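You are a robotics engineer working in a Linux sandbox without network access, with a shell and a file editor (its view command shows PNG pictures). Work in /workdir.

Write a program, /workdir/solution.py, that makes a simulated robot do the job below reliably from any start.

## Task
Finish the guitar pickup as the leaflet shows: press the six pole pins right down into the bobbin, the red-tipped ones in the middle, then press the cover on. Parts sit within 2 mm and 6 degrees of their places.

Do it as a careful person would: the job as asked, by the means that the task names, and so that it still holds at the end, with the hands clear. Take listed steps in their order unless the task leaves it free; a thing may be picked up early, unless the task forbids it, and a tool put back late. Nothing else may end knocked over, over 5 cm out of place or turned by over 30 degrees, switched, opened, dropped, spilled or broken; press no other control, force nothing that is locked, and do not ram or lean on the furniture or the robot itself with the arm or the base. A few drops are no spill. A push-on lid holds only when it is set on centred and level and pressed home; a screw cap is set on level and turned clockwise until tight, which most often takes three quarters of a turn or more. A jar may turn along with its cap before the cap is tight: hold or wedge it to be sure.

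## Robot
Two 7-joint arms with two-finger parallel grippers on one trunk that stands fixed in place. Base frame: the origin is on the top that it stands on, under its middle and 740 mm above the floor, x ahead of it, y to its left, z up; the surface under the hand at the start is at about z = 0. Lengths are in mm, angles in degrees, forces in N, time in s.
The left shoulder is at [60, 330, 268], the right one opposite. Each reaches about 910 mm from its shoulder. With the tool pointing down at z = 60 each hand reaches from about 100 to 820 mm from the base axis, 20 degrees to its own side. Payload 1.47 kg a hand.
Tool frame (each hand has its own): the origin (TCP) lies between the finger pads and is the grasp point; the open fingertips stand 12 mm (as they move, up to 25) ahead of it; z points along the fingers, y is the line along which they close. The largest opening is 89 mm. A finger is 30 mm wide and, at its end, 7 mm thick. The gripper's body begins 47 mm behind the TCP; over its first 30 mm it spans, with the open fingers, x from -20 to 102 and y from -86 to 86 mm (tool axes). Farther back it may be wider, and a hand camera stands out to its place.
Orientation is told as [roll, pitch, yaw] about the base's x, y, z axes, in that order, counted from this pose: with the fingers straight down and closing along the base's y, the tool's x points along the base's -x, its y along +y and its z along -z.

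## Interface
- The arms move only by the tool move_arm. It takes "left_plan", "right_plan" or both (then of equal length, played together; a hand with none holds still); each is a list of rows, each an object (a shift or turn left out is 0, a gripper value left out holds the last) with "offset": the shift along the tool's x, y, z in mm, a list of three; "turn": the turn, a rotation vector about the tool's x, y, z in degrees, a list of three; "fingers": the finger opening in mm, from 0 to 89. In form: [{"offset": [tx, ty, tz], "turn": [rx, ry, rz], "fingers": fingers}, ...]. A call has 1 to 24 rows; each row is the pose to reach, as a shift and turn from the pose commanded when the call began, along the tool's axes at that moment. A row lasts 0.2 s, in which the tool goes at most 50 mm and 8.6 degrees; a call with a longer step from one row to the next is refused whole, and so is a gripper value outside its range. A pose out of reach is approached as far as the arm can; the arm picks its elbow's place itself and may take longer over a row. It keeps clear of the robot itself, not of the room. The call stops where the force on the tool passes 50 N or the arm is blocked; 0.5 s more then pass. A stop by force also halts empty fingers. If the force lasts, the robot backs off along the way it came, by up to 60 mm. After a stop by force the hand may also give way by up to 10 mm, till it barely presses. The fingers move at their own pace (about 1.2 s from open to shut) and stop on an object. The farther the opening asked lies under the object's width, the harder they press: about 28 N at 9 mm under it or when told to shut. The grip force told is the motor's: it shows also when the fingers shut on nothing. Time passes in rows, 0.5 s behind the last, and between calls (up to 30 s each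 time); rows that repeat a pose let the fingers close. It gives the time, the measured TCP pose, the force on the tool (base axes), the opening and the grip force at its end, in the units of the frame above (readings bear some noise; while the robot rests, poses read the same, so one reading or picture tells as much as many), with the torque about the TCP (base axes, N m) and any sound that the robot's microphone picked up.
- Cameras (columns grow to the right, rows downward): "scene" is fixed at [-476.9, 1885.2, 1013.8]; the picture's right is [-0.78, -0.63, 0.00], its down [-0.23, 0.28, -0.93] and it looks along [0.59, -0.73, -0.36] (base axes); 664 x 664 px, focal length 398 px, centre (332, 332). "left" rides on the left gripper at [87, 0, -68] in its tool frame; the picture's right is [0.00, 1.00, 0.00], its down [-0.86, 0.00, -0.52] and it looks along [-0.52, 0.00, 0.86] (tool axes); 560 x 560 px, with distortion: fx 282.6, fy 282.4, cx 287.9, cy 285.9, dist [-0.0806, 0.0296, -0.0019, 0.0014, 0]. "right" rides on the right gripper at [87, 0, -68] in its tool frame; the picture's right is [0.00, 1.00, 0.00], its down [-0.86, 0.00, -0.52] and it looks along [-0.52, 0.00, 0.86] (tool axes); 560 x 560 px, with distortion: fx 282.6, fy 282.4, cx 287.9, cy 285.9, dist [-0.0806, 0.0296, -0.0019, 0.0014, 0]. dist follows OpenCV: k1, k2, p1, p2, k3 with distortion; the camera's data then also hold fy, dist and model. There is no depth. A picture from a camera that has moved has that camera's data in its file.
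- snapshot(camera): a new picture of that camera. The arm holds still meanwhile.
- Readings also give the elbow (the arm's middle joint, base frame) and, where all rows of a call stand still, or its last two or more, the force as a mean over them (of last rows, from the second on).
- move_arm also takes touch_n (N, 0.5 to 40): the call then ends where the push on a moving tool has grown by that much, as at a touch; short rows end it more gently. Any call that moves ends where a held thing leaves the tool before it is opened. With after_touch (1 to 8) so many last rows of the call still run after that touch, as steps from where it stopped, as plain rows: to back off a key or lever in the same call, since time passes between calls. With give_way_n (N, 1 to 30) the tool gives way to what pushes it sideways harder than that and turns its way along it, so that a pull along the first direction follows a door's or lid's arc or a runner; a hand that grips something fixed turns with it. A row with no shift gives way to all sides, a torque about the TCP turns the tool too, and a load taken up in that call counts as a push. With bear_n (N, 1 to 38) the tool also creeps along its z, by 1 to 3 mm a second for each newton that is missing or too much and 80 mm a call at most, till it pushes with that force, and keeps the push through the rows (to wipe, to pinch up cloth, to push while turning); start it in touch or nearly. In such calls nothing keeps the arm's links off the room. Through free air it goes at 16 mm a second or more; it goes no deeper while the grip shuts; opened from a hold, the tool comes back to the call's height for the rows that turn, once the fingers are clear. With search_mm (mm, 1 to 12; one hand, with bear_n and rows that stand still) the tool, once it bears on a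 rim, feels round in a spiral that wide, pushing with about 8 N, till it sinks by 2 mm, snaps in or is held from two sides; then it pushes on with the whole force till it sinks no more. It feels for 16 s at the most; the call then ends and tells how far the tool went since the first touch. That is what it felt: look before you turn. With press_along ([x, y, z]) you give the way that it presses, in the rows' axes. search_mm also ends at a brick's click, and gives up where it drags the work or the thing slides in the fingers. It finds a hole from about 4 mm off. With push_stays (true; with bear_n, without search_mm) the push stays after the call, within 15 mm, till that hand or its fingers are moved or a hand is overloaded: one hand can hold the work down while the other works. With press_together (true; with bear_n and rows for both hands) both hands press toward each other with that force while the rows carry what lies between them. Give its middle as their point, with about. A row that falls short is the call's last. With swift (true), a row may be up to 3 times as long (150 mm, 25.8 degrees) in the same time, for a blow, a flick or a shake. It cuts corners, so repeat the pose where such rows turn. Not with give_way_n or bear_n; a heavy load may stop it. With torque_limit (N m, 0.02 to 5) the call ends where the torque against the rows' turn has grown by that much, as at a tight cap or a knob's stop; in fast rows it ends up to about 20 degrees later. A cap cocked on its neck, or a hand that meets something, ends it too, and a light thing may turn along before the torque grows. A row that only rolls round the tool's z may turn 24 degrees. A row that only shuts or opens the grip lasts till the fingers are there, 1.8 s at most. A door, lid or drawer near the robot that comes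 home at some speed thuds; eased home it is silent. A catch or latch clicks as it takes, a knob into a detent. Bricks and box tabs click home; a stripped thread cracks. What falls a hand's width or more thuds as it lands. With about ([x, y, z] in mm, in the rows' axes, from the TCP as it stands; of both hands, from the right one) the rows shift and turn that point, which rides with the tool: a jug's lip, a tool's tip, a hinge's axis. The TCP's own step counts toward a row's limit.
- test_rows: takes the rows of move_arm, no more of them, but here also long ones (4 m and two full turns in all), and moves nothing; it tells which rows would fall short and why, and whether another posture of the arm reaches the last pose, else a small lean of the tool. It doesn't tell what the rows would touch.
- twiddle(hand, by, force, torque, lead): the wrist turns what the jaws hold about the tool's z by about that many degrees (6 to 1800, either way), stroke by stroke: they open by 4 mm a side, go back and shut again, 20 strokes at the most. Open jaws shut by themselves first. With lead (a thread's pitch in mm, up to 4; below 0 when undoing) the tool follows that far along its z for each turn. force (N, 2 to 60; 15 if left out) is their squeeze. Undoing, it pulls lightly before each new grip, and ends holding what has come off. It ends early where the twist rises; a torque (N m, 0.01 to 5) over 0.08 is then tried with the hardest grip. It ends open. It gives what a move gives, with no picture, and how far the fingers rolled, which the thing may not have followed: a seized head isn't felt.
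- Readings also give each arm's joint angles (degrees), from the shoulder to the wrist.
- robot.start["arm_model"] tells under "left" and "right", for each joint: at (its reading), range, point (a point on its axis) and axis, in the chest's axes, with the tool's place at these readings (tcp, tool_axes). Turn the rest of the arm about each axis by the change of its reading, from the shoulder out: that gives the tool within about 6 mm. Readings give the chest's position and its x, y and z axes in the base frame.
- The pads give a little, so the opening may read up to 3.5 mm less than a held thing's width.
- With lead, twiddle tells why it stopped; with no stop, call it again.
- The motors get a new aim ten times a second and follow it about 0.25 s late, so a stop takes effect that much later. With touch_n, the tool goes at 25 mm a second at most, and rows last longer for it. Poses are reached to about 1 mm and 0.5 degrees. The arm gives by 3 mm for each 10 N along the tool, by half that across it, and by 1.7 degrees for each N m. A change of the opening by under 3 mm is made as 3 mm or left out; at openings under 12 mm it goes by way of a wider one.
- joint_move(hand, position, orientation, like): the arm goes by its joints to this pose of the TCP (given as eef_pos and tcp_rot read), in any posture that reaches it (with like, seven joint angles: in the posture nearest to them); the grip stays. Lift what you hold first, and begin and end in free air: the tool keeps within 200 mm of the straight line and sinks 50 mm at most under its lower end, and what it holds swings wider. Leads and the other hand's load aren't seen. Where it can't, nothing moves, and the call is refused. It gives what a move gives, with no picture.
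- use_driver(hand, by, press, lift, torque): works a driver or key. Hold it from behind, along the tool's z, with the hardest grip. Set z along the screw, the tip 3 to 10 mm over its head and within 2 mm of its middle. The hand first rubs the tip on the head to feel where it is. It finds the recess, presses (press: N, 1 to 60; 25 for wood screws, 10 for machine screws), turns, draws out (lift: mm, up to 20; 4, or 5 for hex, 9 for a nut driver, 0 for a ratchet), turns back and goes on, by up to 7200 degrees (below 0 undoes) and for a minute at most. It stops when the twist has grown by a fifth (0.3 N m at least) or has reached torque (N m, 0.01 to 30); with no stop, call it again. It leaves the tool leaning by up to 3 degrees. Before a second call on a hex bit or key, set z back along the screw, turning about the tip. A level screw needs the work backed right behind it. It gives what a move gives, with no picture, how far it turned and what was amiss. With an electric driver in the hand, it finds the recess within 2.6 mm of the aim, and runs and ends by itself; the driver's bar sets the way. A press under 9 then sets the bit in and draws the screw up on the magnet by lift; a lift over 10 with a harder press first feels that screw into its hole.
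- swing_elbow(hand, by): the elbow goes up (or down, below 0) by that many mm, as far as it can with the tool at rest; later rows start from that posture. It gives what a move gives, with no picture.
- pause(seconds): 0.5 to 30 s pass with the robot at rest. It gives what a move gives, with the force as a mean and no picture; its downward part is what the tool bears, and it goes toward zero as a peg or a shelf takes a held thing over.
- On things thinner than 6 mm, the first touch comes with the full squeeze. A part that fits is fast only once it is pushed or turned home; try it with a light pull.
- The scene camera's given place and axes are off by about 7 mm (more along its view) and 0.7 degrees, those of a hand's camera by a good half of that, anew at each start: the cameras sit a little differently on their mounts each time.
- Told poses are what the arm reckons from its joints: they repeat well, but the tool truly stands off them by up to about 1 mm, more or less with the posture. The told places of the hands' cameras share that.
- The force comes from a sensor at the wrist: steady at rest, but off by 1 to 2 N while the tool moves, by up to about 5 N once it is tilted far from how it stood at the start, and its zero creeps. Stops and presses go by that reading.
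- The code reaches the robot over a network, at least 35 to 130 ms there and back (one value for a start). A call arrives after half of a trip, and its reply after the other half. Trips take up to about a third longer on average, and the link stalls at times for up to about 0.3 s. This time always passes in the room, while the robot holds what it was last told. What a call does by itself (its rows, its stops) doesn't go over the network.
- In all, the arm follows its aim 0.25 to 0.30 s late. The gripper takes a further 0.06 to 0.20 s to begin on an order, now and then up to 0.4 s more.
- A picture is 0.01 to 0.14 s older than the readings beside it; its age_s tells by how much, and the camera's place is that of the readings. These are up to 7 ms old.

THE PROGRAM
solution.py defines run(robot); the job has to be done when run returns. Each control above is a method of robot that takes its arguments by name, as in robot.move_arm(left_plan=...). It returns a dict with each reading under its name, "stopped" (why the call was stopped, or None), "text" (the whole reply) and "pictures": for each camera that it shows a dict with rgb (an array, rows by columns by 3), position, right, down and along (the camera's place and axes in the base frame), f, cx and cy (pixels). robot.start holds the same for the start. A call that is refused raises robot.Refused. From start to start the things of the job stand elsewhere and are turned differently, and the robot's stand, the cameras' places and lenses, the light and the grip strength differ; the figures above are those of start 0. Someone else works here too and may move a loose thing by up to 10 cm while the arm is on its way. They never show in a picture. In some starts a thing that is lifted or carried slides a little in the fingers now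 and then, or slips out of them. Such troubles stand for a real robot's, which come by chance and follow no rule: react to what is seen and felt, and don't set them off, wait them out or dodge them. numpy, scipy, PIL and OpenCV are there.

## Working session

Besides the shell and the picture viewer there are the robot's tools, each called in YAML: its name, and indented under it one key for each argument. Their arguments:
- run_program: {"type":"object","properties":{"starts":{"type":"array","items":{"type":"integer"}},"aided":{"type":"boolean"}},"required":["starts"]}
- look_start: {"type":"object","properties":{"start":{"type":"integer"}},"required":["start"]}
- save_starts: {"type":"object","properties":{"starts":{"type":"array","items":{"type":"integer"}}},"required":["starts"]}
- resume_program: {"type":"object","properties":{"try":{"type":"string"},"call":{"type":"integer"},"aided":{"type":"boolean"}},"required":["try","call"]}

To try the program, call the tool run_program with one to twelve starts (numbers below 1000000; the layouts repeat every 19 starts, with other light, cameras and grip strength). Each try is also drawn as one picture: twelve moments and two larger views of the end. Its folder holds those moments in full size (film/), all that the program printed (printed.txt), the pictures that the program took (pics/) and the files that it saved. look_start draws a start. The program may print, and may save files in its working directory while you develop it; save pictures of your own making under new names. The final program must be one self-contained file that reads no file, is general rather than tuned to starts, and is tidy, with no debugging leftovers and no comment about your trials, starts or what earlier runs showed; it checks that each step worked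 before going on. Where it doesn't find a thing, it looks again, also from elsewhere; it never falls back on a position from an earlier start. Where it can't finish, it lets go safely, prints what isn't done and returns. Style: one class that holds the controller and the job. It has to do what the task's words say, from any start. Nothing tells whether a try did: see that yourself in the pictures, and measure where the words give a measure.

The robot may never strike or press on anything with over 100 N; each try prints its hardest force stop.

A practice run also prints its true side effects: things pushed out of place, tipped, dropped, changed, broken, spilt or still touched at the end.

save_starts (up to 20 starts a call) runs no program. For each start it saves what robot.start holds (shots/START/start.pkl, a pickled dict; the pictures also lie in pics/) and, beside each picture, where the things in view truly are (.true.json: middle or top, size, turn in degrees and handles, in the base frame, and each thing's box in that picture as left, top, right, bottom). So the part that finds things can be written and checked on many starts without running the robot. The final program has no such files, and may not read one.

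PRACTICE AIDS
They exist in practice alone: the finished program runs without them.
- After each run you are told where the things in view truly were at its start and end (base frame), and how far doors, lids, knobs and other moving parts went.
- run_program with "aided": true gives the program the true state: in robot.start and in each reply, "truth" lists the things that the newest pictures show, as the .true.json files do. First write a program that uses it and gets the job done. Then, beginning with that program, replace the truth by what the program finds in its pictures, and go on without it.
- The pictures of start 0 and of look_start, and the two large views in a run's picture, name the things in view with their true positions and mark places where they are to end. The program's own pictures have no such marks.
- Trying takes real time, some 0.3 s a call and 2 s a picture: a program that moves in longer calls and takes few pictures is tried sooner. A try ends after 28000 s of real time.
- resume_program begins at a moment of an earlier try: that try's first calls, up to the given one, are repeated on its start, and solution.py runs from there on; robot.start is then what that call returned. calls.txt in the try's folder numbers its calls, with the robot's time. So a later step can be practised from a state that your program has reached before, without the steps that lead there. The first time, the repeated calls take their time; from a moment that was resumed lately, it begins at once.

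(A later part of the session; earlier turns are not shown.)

View /workdir/runs/002_start1/pics/000_scene.png

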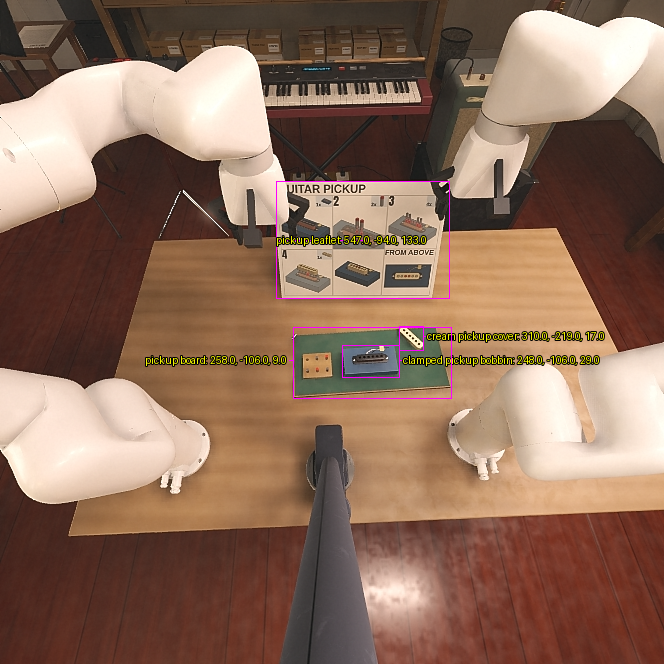

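View /workdir/runs/002_start1/pics/000_left.png

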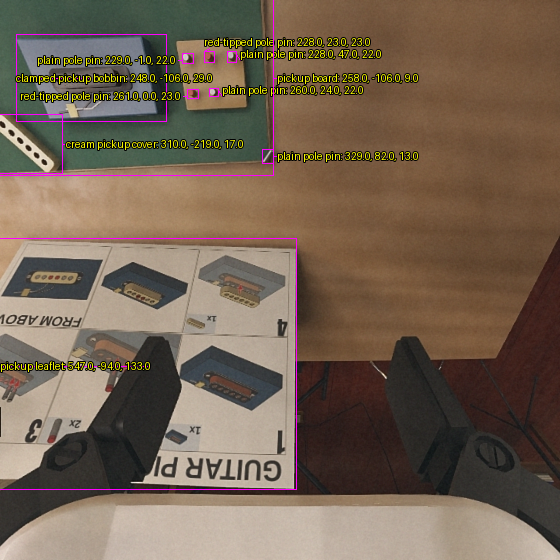

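View /workdir/runs/002_start1/pics/000_right.png

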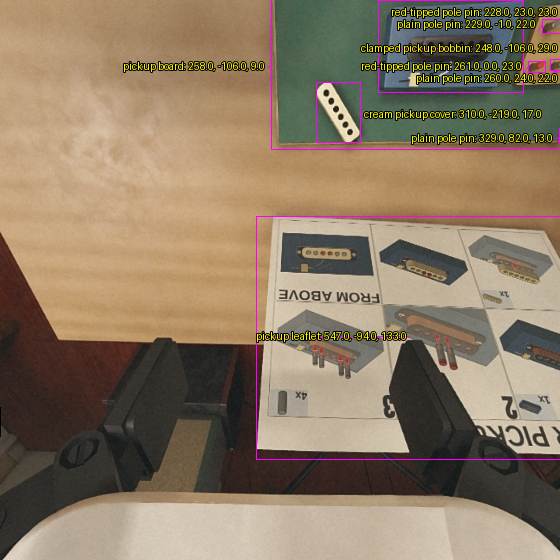

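```bash
cd /workdir; cat > tab.py <<'E'
import json,pickle
for s in range(19):
    d=pickle.load(open(f'shots/{s}/start.pkl','rb'))
    th={}
    for c in ['scene','right','left']:
        for t in json.load(open(f'shots/{s}/pics/000_{c}.true.json'))['things']:
            th[(t['name'],tuple(t['centre']))]=t
    print('==',s,'L',d['left_eef_pos'],d['left_tcp_rot'],'R',d['right_eef_pos'],d['right_tcp_rot'],'chest',d['chest position'], 'scene',d['pictures']['scene']['position'], d['pictures']['left']['f'],d['pictures']['left']['rgb'].shape, d['arm_model']['left']['point'][0])
    for k,t in sorted(th.items()):
        print('   ',t['name'],t['centre'],t['size'],'yaw',t['yaw'],'tilt',t['tilt'],t['foot_top_z'],{a:b for a,b in t.items() if a not in('name','centre','size','yaw','tilt','foot_top_z','box')} or '')
E
python3 tab.py
```

```text
== 0 L [455.9, 250.2, 297.6] [0.0, 0.0, 0.1] R [437.4, -153.1, 287.7] [0.0, 0.1, -0.1] chest [-0.1, -0.1, 268.0] scene [-476.9 1885.2 1013.8] 282.6 (560, 560, 3) [60.0, 330.0, 0.0]
    clamped pickup bobbin [297.0, -76.0, 29.0] [130.0, 70.0, 37.0] yaw -138.0 tilt 0 [10.0, 47.0] 
    cream pickup cover [306.0, -202.0, 10.0] [72.0, 20.0, 14.0] yaw -1.0 tilt 90 [0.0, 20.0] 
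    pickup board [257.0, 6.0, 9.0] [380.0, 170.0, 18.0] yaw -85.0 tilt 0 [0.0, 18.0] 
    pickup leaflet [510.0, -57.0, 133.0] [420.0, 193.0, 265.0] yaw -94.0 tilt 0 [0.0, 265.0] 
    plain pole pin [317.0, 160.0, 13.0] [6.0, 6.0, 17.0] yaw 6.0 tilt 90 [9.0, 17.0] 
== 1 L [377.5, 105.1, 325.7] [0.0, 0.0, 0.1] R [409.6, -275.6, 340.8] [-0.1, 0.2, 0.0] chest [-0.0, -0.0, 267.9] scene [-87.6  -2.7 778.4] 282.6 (560, 560, 3) [60.0, 330.0, 0.0]
    clamped pickup bobbin [248.0, -106.0, 29.0] [130.0, 70.0, 37.0] yaw -88.0 tilt 0 [10.0, 47.0] 
    cream pickup cover [310.0, -219.0, 17.0] [72.0, 20.0, 14.0] yaw -142.0 tilt 0 [10.0, 24.0] 
    pickup board [258.0, -106.0, 9.0] [380.0, 170.0, 18.0] yaw -88.0 tilt 0 [0.0, 18.0] 
    pickup leaflet [547.0, -94.0, 133.0] [420.0, 193.0, 265.0] yaw -92.0 tilt 0 [0.0, 265.0] 
    plain pole pin [228.0, 47.0, 22.0] [6.0, 6.0, 17.0] yaw -88.0 tilt 0 [13.0, 30.0] 
    plain pole pin [229.0, -1.0, 22.0] [6.0, 6.0, 17.0] yaw -88.0 tilt 0 [13.0, 30.0] 
    plain pole pin [260.0, 24.0, 22.0] [6.0, 6.0, 17.0] yaw -88.0 tilt 0 [13.0, 30.0] 
    plain pole pin [329.0, 82.0, 13.0] [6.0, 6.0, 17.0] yaw -127.0 tilt 90 [9.0, 17.0] 
    red-tipped pole pin [228.0, 23.0, 23.0] [6.0, 6.0, 19.0] yaw -88.0 tilt 0 [13.0, 32.0] 
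    red-tipped pole pin [261.0, 0.0, 23.0] [6.0, 6.0, 19.0] yaw -88.0 tilt 0 [13.0, 32.0] 
== 2 L [399.8, 233.6, 282.6] [0.0, -0.1, 0.1] R [382.3, -87.2, 348.7] [0.0, 0.0, 0.0] chest [-0.2, 0.2, 268.0] scene [-96.6   2.8 778. ] 282.6 (560, 560, 3) [60.0, 330.0, 0.0]
    clamped pickup bobbin [244.0, -30.0, 29.0] [130.0, 70.0, 37.0] yaw -170.0 tilt 0 [10.0, 47.0] 
    cream pickup cover [252.0, -179.0, 17.0] [72.0, 20.0, 14.0] yaw 108.0 tilt 0 [10.0, 24.0] 
    pickup board [256.0, -3.0, 9.0] [380.0, 170.0, 18.0] yaw -90.0 tilt 0 [0.0, 18.0] 
    pickup leaflet [516.0, -118.0, 133.0] [420.0, 193.0, 265.0] yaw -85.0 tilt 0 [0.0, 265.0] 
    plain pole pin [230.0, 151.0, 22.0] [6.0, 6.0, 17.0] yaw -90.0 tilt 0 [13.0, 30.0] 
    plain pole pin [243.0, 75.0, 13.0] [6.0, 6.0, 17.0] yaw -86.0 tilt 90 [10.0, 16.0] 
    plain pole pin [262.0, 127.0, 22.0] [6.0, 6.0, 17.0] yaw -90.0 tilt 0 [13.0, 30.0] 
    plain pole pin [317.0, 145.0, 13.0] [6.0, 6.0, 17.0] yaw -99.0 tilt 90 [10.0, 16.0] 
    red-tipped pole pin [200.0, 165.0, 13.0] [6.0, 6.0, 19.0] yaw -85.0 tilt 90 [10.0, 16.0] 
    red-tipped pole pin [262.0, 103.0, 23.0] [6.0, 6.0, 19.0] yaw -90.0 tilt 0 [13.0, 32.0] 
== 3 L [348.8, 177.7, 339.2] [0.0, 0.0, 0.0] R [405.8, -222.2, 314.8] [0.0, -0.1, 0.0] chest [-0.0, -0.0, 268.2] scene [-97.3  -1.7 777.5] 282.6 (560, 560, 3) [60.0, 330.0, 0.0]
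    clamped pickup bobbin [243.0, -65.0, 29.0] [130.0, 70.0, 37.0] yaw -95.0 tilt 0 [10.0, 47.0] 
    cream pickup cover [183.0, -182.0, 17.0] [72.0, 20.0, 14.0] yaw -123.0 tilt 0 [10.0, 24.0] 
    pickup board [253.0, -65.0, 9.0] [380.0, 170.0, 18.0] yaw -95.0 tilt 0 [0.0, 18.0] 
    pickup leaflet [517.0, -200.0, 133.0] [420.0, 193.0, 265.0] yaw -99.0 tilt 0 [0.0, 265.0] 
    plain pole pin [235.0, 42.0, 22.0] [6.0, 6.0, 17.0] yaw -95.0 tilt 0 [13.0, 30.0] 
    plain pole pin [239.0, 90.0, 22.0] [6.0, 6.0, 17.0] yaw -95.0 tilt 0 [13.0, 30.0] 
    plain pole pin [313.0, 44.0, 13.0] [6.0, 6.0, 17.0] yaw 138.0 tilt 90 [9.0, 17.0] 
    plain pole pin [336.0, 51.0, 13.0] [6.0, 6.0, 17.0] yaw 176.0 tilt 90 [9.0, 17.0] 
    red-tipped pole pin [237.0, 66.0, 23.0] [6.0, 6.0, 19.0] yaw -95.0 tilt 0 [13.0, 32.0] 
    red-tipped pole pin [276.0, 22.0, 13.0] [6.0, 6.0, 19.0] yaw -107.0 tilt 90 [9.0, 17.0] 
== 4 L [394.3, 242.4, 290.3] [-0.1, -0.1, 0.1] R [388.6, -46.6, 306.6] [0.0, 0.0, 0.0] chest [0.2, -0.2, 268.0] scene [-97.5   3.9 777.4] 282.6 (560, 560, 3) [60.0, 330.0, 0.0]
    clamped pickup bobbin [245.0, -10.0, 29.0] [130.0, 70.0, 37.0] yaw -90.0 tilt 0 [10.0, 47.0] 
    cream pickup cover [210.0, -121.0, 17.0] [72.0, 20.0, 14.0] yaw 6.0 tilt 0 [10.0, 24.0] 
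    pickup board [255.0, -10.0, 9.0] [380.0, 170.0, 18.0] yaw -90.0 tilt 0 [0.0, 18.0] 
    pickup leaflet [517.0, -84.0, 133.0] [420.0, 193.0, 265.0] yaw -77.0 tilt 0 [0.0, 265.0] 
    plain pole pin [221.0, 73.0, 13.0] [6.0, 6.0, 17.0] yaw -119.0 tilt 90 [10.0, 16.0] 
    plain pole pin [300.0, 102.0, 13.0] [6.0, 6.0, 17.0] yaw -124.0 tilt 90 [10.0, 16.0] 
    plain pole pin [303.0, 191.0, 3.0] [6.0, 6.0, 17.0] yaw -158.0 tilt 90 [0.0, 6.0] 
    red-tipped pole pin [210.0, 161.0, 13.0] [6.0, 6.0, 19.0] yaw 74.0 tilt 90 [9.0, 17.0] 
    red-tipped pole pin [261.0, 96.0, 23.0] [6.0, 6.0, 19.0] yaw -90.0 tilt 0 [13.0, 32.0] 
== 5 L [412.2, 311.2, 362.3] [0.0, 0.0, -0.1] R [448.0, -117.5, 287.9] [0.0, 0.0, -0.1] chest [-0.0, -0.0, 268.0] scene [-96.2   2.  778.4] 282.6 (560, 560, 3) [60.0, 330.0, 0.0]
    clamped pickup bobbin [246.0, -23.0, 29.0] [130.0, 70.0, 37.0] yaw -90.0 tilt 0 [10.0, 47.0] 
    cream pickup cover [233.0, -185.0, 17.0] [72.0, 20.0, 14.0] yaw -4.0 tilt 0 [10.0, 24.0] 
    pickup board [256.0, -23.0, 9.0] [380.0, 170.0, 18.0] yaw -90.0 tilt 0 [0.0, 18.0] 
    pickup leaflet [512.0, -108.0, 133.0] [420.0, 193.0, 265.0] yaw -102.0 tilt 0 [0.0, 265.0] 
    plain pole pin [229.0, 131.0, 22.0] [6.0, 6.0, 17.0] yaw -90.0 tilt 0 [13.0, 30.0] 
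    plain pole pin [230.0, 83.0, 22.0] [6.0, 6.0, 17.0] yaw -90.0 tilt 0 [13.0, 30.0] 
    plain pole pin [300.0, 96.0, 13.0] [6.0, 6.0, 17.0] yaw -155.0 tilt 90 [10.0, 16.0] 
    plain pole pin [326.0, 192.0, 3.0] [6.0, 6.0, 17.0] yaw 11.0 tilt 90 [-1.0, 7.0] 
    red-tipped pole pin [262.0, 83.0, 23.0] [6.0, 6.0, 19.0] yaw -90.0 tilt 0 [13.0, 32.0] 
== 6 L [370.9, 125.8, 316.1] [0.0, 0.0, 0.1] R [416.2, -276.4, 326.0] [-0.1, 0.0, 0.1] chest [0.1, 0.2, 268.0] scene [-97.4 -18.  779.5] 282.6 (560, 560, 3) [60.0, 330.0, 0.0]
    clamped pickup bobbin [245.0, -110.0, 29.0] [130.0, 70.0, 37.0] yaw -90.0 tilt 0 [10.0, 47.0] 
    cream pickup cover [273.0, -222.0, 17.0] [72.0, 20.0, 14.0] yaw -43.0 tilt 0 [10.0, 24.0] 
    pickup board [255.0, -110.0, 9.0] [380.0, 170.0, 18.0] yaw -90.0 tilt 0 [0.0, 18.0] 
    pickup leaflet [526.0, -12.0, 133.0] [420.0, 193.0, 265.0] yaw -81.0 tilt 0 [0.0, 265.0] 
    plain pole pin [229.0, -4.0, 22.0] [6.0, 6.0, 17.0] yaw -90.0 tilt 0 [13.0, 30.0] 
    plain pole pin [229.0, 44.0, 22.0] [6.0, 6.0, 17.0] yaw -90.0 tilt 0 [13.0, 30.0] 
    plain pole pin [261.0, 20.0, 22.0] [6.0, 6.0, 17.0] yaw -90.0 tilt 0 [13.0, 30.0] 
    plain pole pin [318.0, 79.0, 13.0] [6.0, 6.0, 17.0] yaw -123.0 tilt 90 [9.0, 17.0] 
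    red-tipped pole pin [229.0, 20.0, 23.0] [6.0, 6.0, 19.0] yaw -90.0 tilt 0 [13.0, 32.0] 
    red-tipped pole pin [261.0, -4.0, 23.0] [6.0, 6.0, 19.0] yaw -90.0 tilt 0 [13.0, 32.0] 
== 7 L [443.8, 130.8, 257.2] [0.0, 0.0, 0.1] R [449.9, -291.6, 266.0] [0.0, 0.0, 0.0] chest [0.2, -0.1, 268.0] scene [-308.1 1957.5  856.5] 282.6 (560, 560, 3) [60.0, 330.0, 0.0]
    clamped pickup bobbin [272.0, -115.0, 29.0] [130.0, 70.0, 37.0] yaw -63.0 tilt 0 [10.0, 47.0] 
    cream pickup cover [279.0, -272.0, 17.0] [72.0, 20.0, 14.0] yaw 157.0 tilt 0 [10.0, 24.0] 
    pickup board [255.0, -110.0, 9.0] [380.0, 170.0, 18.0] yaw -90.0 tilt 0 [0.0, 18.0] 
    pickup leaflet [538.0, -174.0, 133.0] [420.0, 193.0, 265.0] yaw -96.0 tilt 0 [0.0, 265.0] 
    plain pole pin [287.0, 74.0, 13.0] [6.0, 6.0, 17.0] yaw -30.0 tilt 90 [9.0, 17.0] 
== 8 L [462.6, -11.5, 283.9] [0.1, 0.1, -0.1] R [420.9, -404.7, 284.4] [0.0, 0.0, 0.0] chest [-0.0, 0.0, 268.0] scene [-97.  -16.2 779.4] 282.6 (560, 560, 3) [60.0, 330.0, 0.0]
    clamped pickup bobbin [245.0, -160.0, 29.0] [130.0, 70.0, 37.0] yaw -90.0 tilt 0 [10.0, 47.0] 
    cream pickup cover [287.0, -273.0, 17.0] [72.0, 20.0, 14.0] yaw 59.0 tilt 0 [10.0, 24.0] 
    pickup board [255.0, -160.0, 9.0] [380.0, 170.0, 18.0] yaw -90.0 tilt 0 [0.0, 18.0] 
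    pickup leaflet [523.0, -212.0, 133.0] [420.0, 193.0, 265.0] yaw -73.0 tilt 0 [0.0, 265.0] 
    plain pole pin [275.0, 14.0, 13.0] [6.0, 6.0, 17.0] yaw 35.0 tilt 90 [10.0, 16.0] 
== 9 L [343.1, 188.8, 352.2] [0.0, 0.0, 0.1] R [421.9, -190.6, 268.3] [0.0, -0.1, 0.2] chest [-0.0, 0.0, 267.8] scene [-9.760e+01  4.000e-01  7.771e+02] 282.6 (560, 560, 3) [60.0, 330.0, 0.0]
    clamped pickup bobbin [223.0, -67.0, 29.0] [130.0, 70.0, 37.0] yaw -144.0 tilt 0 [10.0, 47.0] 
    cream pickup cover [163.0, -217.0, 17.0] [72.0, 20.0, 14.0] yaw -49.0 tilt 0 [10.0, 24.0] 
    pickup board [250.0, -44.0, 9.0] [380.0, 170.0, 18.0] yaw -92.0 tilt 0 [0.0, 18.0] 
    pickup leaflet [528.0, -64.0, 133.0] [420.0, 193.0, 265.0] yaw -87.0 tilt 0 [0.0, 265.0] 
    plain pole pin [211.0, 134.0, 13.0] [6.0, 6.0, 17.0] yaw -112.0 tilt 90 [9.0, 18.0] 
    plain pole pin [228.0, 63.0, 22.0] [6.0, 6.0, 17.0] yaw -92.0 tilt 0 [13.0, 30.0] 
    plain pole pin [286.0, 75.0, 13.0] [6.0, 6.0, 17.0] yaw -137.0 tilt 90 [9.0, 17.0] 
    plain pole pin [335.0, 96.0, 13.0] [6.0, 6.0, 17.0] yaw 118.0 tilt 90 [9.0, 17.0] 
    red-tipped pole pin [228.0, 87.0, 23.0] [6.0, 6.0, 19.0] yaw -92.0 tilt 0 [13.0, 32.0] 
    red-tipped pole pin [260.0, 62.0, 23.0] [6.0, 6.0, 19.0] yaw -92.0 tilt 0 [13.0, 32.0] 
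== 10 L [411.8, 211.6, 316.0] [0.0, 0.0, 0.0] R [457.9, -68.6, 254.5] [0.0, 0.0, 0.0] chest [-0.0, -0.0, 267.9] scene [-99.2  -6.  776.1] 282.6 (560, 560, 3) [60.0, 330.0, 0.0]
    clamped pickup bobbin [207.0, -19.0, 29.0] [130.0, 70.0, 37.0] yaw -167.0 tilt 0 [10.0, 47.0] 
    cream pickup cover [173.0, -226.0, 17.0] [72.0, 20.0, 14.0] yaw -56.0 tilt 0 [10.0, 24.0] 
    pickup board [202.0, -49.0, 9.0] [380.0, 170.0, 18.0] yaw -89.0 tilt 0 [0.0, 18.0] 
    pickup leaflet [481.0, -57.0, 133.0] [420.0, 193.0, 265.0] yaw -81.0 tilt 0 [0.0, 265.0] 
    plain pole pin [243.0, 98.0, 13.0] [6.0, 6.0, 17.0] yaw 73.0 tilt 90 [10.0, 16.0] 
== 11 L [355.2, 164.1, 344.6] [0.0, 0.0, 0.0] R [442.5, -133.4, 272.9] [0.0, 0.0, 0.1] chest [-0.0, 0.1, 267.9] scene [-91.9  -8.1 782.5] 282.6 (560, 560, 3) [60.0, 330.0, 0.0]
    clamped pickup bobbin [249.0, -39.0, 29.0] [130.0, 70.0, 37.0] yaw -88.0 tilt 0 [10.0, 47.0] 
    cream pickup cover [204.0, -208.0, 17.0] [72.0, 20.0, 14.0] yaw 11.0 tilt 0 [10.0, 24.0] 
    pickup board [259.0, -39.0, 9.0] [380.0, 170.0, 18.0] yaw -88.0 tilt 0 [0.0, 18.0] 
    pickup leaflet [530.0, 58.0, 133.0] [420.0, 193.0, 265.0] yaw -88.0 tilt 0 [0.0, 265.0] 
    plain pole pin [229.0, 114.0, 22.0] [6.0, 6.0, 17.0] yaw -88.0 tilt 0 [13.0, 30.0] 
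    plain pole pin [230.0, 66.0, 22.0] [6.0, 6.0, 17.0] yaw -88.0 tilt 0 [13.0, 30.0] 
    plain pole pin [261.0, 91.0, 22.0] [6.0, 6.0, 17.0] yaw -88.0 tilt 0 [13.0, 30.0] 
    plain pole pin [263.0, 146.0, 13.0] [6.0, 6.0, 17.0] yaw -177.0 tilt 90 [9.0, 17.0] 
    red-tipped pole pin [229.0, 90.0, 23.0] [6.0, 6.0, 19.0] yaw -88.0 tilt 0 [13.0, 32.0] 
    red-tipped pole pin [258.0, 41.0, 13.0] [6.0, 6.0, 19.0] yaw -108.0 tilt 90 [9.0, 17.0] 
== 12 L [458.5, 63.9, 264.7] [0.1, 0.0, 0.1] R [402.3, -229.0, 331.6] [0.0, 0.0, 0.0] chest [0.0, 0.0, 268.0] scene [-95.4 -12.3 780. ] 282.6 (560, 560, 3) [60.0, 330.0, 0.0]
    clamped pickup bobbin [245.0, -110.0, 29.0] [130.0, 70.0, 37.0] yaw -90.0 tilt 0 [10.0, 47.0] 
    cream pickup cover [298.0, -279.0, 17.0] [72.0, 20.0, 14.0] yaw -10.0 tilt 0 [10.0, 24.0] 
    pickup board [255.0, -110.0, 9.0] [380.0, 170.0, 18.0] yaw -90.0 tilt 0 [0.0, 18.0] 
    pickup leaflet [513.0, -98.0, 133.0] [420.0, 193.0, 265.0] yaw -75.0 tilt 0 [0.0, 265.0] 
    plain pole pin [229.0, -4.0, 22.0] [6.0, 6.0, 17.0] yaw -90.0 tilt 0 [13.0, 30.0] 
    plain pole pin [229.0, 44.0, 22.0] [6.0, 6.0, 17.0] yaw -90.0 tilt 0 [13.0, 30.0] 
    plain pole pin [261.0, 20.0, 22.0] [6.0, 6.0, 17.0] yaw -90.0 tilt 0 [13.0, 30.0] 
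    plain pole pin [261.0, 44.0, 22.0] [6.0, 6.0, 17.0] yaw -90.0 tilt 0 [13.0, 30.0] 
    red-tipped pole pin [229.0, 20.0, 23.0] [6.0, 6.0, 19.0] yaw -90.0 tilt 0 [13.0, 32.0] 
    red-tipped pole pin [330.0, -86.0, 13.0] [6.0, 6.0, 19.0] yaw -126.0 tilt 90 [10.0, 16.0] 
== 13 L [462.9, -8.6, 289.3] [-0.1, 0.0, 0.1] R [443.0, -433.2, 362.2] [0.0, 0.0, 0.1] chest [-0.1, 0.1, 268.1] scene [-89.3 -18.6 786.8] 282.6 (560, 560, 3) [60.0, 330.0, 0.0]
    clamped pickup bobbin [274.0, -226.0, 29.0] [130.0, 70.0, 37.0] yaw -87.0 tilt 0 [10.0, 47.0] 
    cream pickup cover [312.0, -338.0, 17.0] [72.0, 20.0, 14.0] yaw -18.0 tilt 0 [10.0, 24.0] 
    pickup board [255.0, -160.0, 9.0] [380.0, 170.0, 18.0] yaw -90.0 tilt 0 [0.0, 18.0] 
    pickup leaflet [517.0, -42.0, 133.0] [420.0, 193.0, 265.0] yaw -102.0 tilt 0 [0.0, 265.0] 
    plain pole pin [356.0, 6.0, 3.0] [6.0, 6.0, 17.0] yaw 50.0 tilt 90 [-1.0, 7.0] 
    red-tipped pole pin [271.0, -107.0, 13.0] [6.0, 6.0, 19.0] yaw -42.0 tilt 90 [10.0, 16.0] 
== 14 L [422.7, 188.7, 277.1] [0.0, 0.0, 0.1] R [368.8, -132.1, 352.8] [0.0, -0.1, 0.0] chest [0.0, -0.1, 268.1] scene [-325.3 2659.   849.3] 282.6 (560, 560, 3) [60.0, 330.0, 0.0]
    clamped pickup bobbin [225.0, -74.0, 29.0] [130.0, 70.0, 37.0] yaw 12.0 tilt 0 [10.0, 47.0] 
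    cream pickup cover [234.0, -174.0, 17.0] [72.0, 20.0, 14.0] yaw 116.0 tilt 0 [10.0, 24.0] 
    pickup board [255.0, -10.0, 9.0] [380.0, 170.0, 18.0] yaw -90.0 tilt 0 [0.0, 18.0] 
    pickup leaflet [521.0, 40.0, 133.0] [420.0, 193.0, 265.0] yaw -103.0 tilt 0 [0.0, 265.0] 
    plain pole pin [229.0, 96.0, 22.0] [6.0, 6.0, 17.0] yaw -90.0 tilt 0 [13.0, 30.0] 
    plain pole pin [229.0, 144.0, 22.0] [6.0, 6.0, 17.0] yaw -90.0 tilt 0 [13.0, 30.0] 
    plain pole pin [259.0, 201.0, 3.0] [6.0, 6.0, 17.0] yaw 159.0 tilt 90 [-1.0, 7.0] 
    plain pole pin [261.0, 120.0, 22.0] [6.0, 6.0, 17.0] yaw -90.0 tilt 0 [13.0, 30.0] 
    red-tipped pole pin [311.0, 67.0, 13.0] [6.0, 6.0, 19.0] yaw -78.0 tilt 90 [9.0, 17.0] 
== 15 L [352.4, 300.4, 337.2] [0.0, -0.1, 0.0] R [450.6, -106.6, 282.6] [0.0, 0.0, 0.1] chest [0.1, -0.0, 267.9] scene [-101.2    2.4  774.5] 282.6 (560, 560, 3) [60.0, 330.0, 0.0]
    clamped pickup bobbin [245.0, -10.0, 29.0] [130.0, 70.0, 37.0] yaw -90.0 tilt 0 [10.0, 47.0] 
    cream pickup cover [271.0, -169.0, 17.0] [72.0, 20.0, 14.0] yaw -175.0 tilt 0 [10.0, 24.0] 
    pickup board [255.0, -10.0, 9.0] [380.0, 170.0, 18.0] yaw -90.0 tilt 0 [0.0, 18.0] 
    pickup leaflet [502.0, -74.0, 133.0] [420.0, 193.0, 265.0] yaw -86.0 tilt 0 [0.0, 265.0] 
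    plain pole pin [229.0, 96.0, 22.0] [6.0, 6.0, 17.0] yaw -90.0 tilt 0 [13.0, 30.0] 
    plain pole pin [229.0, 144.0, 22.0] [6.0, 6.0, 17.0] yaw -90.0 tilt 0 [13.0, 30.0] 
    plain pole pin [261.0, 120.0, 22.0] [6.0, 6.0, 17.0] yaw -90.0 tilt 0 [13.0, 30.0] 
    plain pole pin [281.0, 158.0, 13.0] [6.0, 6.0, 17.0] yaw 4.0 tilt 90 [9.0, 17.0] 
    red-tipped pole pin [229.0, 120.0, 23.0] [6.0, 6.0, 19.0] yaw -90.0 tilt 0 [13.0, 32.0] 
    red-tipped pole pin [261.0, 96.0, 23.0] [6.0, 6.0, 19.0] yaw -90.0 tilt 0 [13.0, 32.0] 
== 16 L [358.1, 158.3, 343.1] [0.0, -0.1, 0.0] R [436.5, -155.7, 293.8] [0.2, -0.1, 0.0] chest [0.2, -0.0, 268.1] scene [-94.9  -6.4 779.6] 282.6 (560, 560, 3) [60.0, 330.0, 0.0]
    clamped pickup bobbin [245.0, -60.0, 29.0] [130.0, 70.0, 37.0] yaw -90.0 tilt 0 [10.0, 47.0] 
    cream pickup cover [314.0, -207.0, 17.0] [72.0, 20.0, 14.0] yaw 70.0 tilt 0 [10.0, 24.0] 
    pickup board [255.0, -60.0, 9.0] [380.0, 170.0, 18.0] yaw -90.0 tilt 0 [0.0, 18.0] 
    pickup leaflet [508.0, -65.0, 133.0] [420.0, 193.0, 265.0] yaw -101.0 tilt 0 [0.0, 265.0] 
    plain pole pin [206.0, 27.0, 13.0] [6.0, 6.0, 17.0] yaw -30.0 tilt 90 [10.0, 16.0] 
    plain pole pin [229.0, 94.0, 22.0] [6.0, 6.0, 17.0] yaw -90.0 tilt 0 [13.0, 30.0] 
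    plain pole pin [250.0, 139.0, 3.0] [6.0, 6.0, 17.0] yaw 94.0 tilt 90 [-1.0, 7.0] 
    plain pole pin [261.0, 70.0, 22.0] [6.0, 6.0, 17.0] yaw -90.0 tilt 0 [13.0, 30.0] 
    red-tipped pole pin [229.0, 70.0, 23.0] [6.0, 6.0, 19.0] yaw -90.0 tilt 0 [13.0, 32.0] 
    red-tipped pole pin [256.0, 22.0, 13.0] [6.0, 6.0, 19.0] yaw -144.0 tilt 90 [10.0, 16.0] 
== 17 L [398.8, 300.8, 272.1] [0.2, 0.1, -0.1] R [443.8, -131.2, 261.4] [0.0, 0.0, 0.0] chest [-0.1, 0.1, 268.0] scene [-97.7   5.1 777.3] 282.6 (560, 560, 3) [60.0, 330.0, 0.0]
    clamped pickup bobbin [253.0, -16.0, 29.0] [130.0, 70.0, 37.0] yaw -86.0 tilt 0 [10.0, 47.0] 
    cream pickup cover [201.0, -128.0, 17.0] [72.0, 20.0, 14.0] yaw -6.0 tilt 0 [10.0, 24.0] 
    pickup board [263.0, -16.0, 9.0] [380.0, 170.0, 18.0] yaw -86.0 tilt 0 [0.0, 18.0] 
    pickup leaflet [547.0, 47.0, 133.0] [420.0, 193.0, 265.0] yaw -89.0 tilt 0 [0.0, 265.0] 
    plain pole pin [230.0, 89.0, 22.0] [6.0, 6.0, 17.0] yaw -86.0 tilt 0 [13.0, 30.0] 
    plain pole pin [234.0, 182.0, 3.0] [6.0, 6.0, 17.0] yaw -137.0 tilt 90 [0.0, 6.0] 
    plain pole pin [260.0, 115.0, 22.0] [6.0, 6.0, 17.0] yaw -86.0 tilt 0 [13.0, 30.0] 
    plain pole pin [310.0, 171.0, 13.0] [6.0, 6.0, 17.0] yaw -160.0 tilt 90 [10.0, 16.0] 
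    red-tipped pole pin [227.0, 155.0, 13.0] [6.0, 6.0, 19.0] yaw -123.0 tilt 90 [10.0, 16.0] 
    red-tipped pole pin [315.0, 25.0, 13.0] [6.0, 6.0, 19.0] yaw 171.0 tilt 90 [10.0, 16.0] 
== 18 L [462.6, 5.0, 359.0] [0.0, 0.0, 0.0] R [434.9, -470.4, 283.4] [0.0, 0.0, 0.0] chest [0.0, -0.1, 268.0] scene [-99.6 -31.1 781.9] 282.6 (560, 560, 3) [60.0, 330.0, 0.0]
    clamped pickup bobbin [256.0, -210.0, 29.0] [130.0, 70.0, 37.0] yaw -110.0 tilt 0 [10.0, 47.0] 
    cream pickup cover [249.0, -407.0, 14.0] [72.0, 20.0, 14.0] yaw -146.0 tilt 16 [0.0, 29.0] 
    pickup board [253.0, -207.0, 9.0] [380.0, 170.0, 18.0] yaw -91.0 tilt 0 [0.0, 18.0] 
    pickup leaflet [520.0, -311.0, 133.0] [420.0, 193.0, 265.0] yaw -96.0 tilt 0 [0.0, 265.0] 
    plain pole pin [272.0, -11.0, 3.0] [6.0, 6.0, 17.0] yaw 69.0 tilt 90 [-1.0, 7.0] 
    plain pole pin [301.0, -80.0, 13.0] [6.0, 6.0, 17.0] yaw 121.0 tilt 90 [9.0, 17.0] 
    red-tipped pole pin [338.0, -134.0, 13.0] [6.0, 6.0, 19.0] yaw -110.0 tilt 90 [9.0, 17.0] 
```

```bash
cd /workdir; cat > mont.py <<'E'
import pickle,numpy as np,cv2
for name,rng in (('a',range(0,10)),('b',range(10,19))):
    rows=[]
    for s in rng:
        d=pickle.load(open(f'shots/{s}/start.pkl','rb'))
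        r=np.hstack([d['pictures'][c]['rgb'][:200] for c in ('right','left')]).copy()
        cv2.putText(r,str(s),(5,20),0,0.7,(255,0,255),2)
        rows.append(r)
    cv2.imwrite(f'pics/m_{name}.png',np.vstack(rows)[:,:,::-1])
ims=[]
for s in range(19):
    d=pickle.load(open(f'shots/{s}/start.pkl','rb'))
    r=cv2.resize(d['pictures']['scene']['rgb'],(400,400),interpolation=cv2.INTER_AREA);cv2.putText(r,str(s),(5,20),0,0.7,(255,0,255),2);ims.append(r)
ims.append(ims[0]*0)
cv2.imwrite('pics/m_s.png',np.vstack([np.hstack(ims[i*5:i*5+5]) for i in range(4)])[:,:,::-1])
E
python3 mont.py
```

```text
(no output)
```

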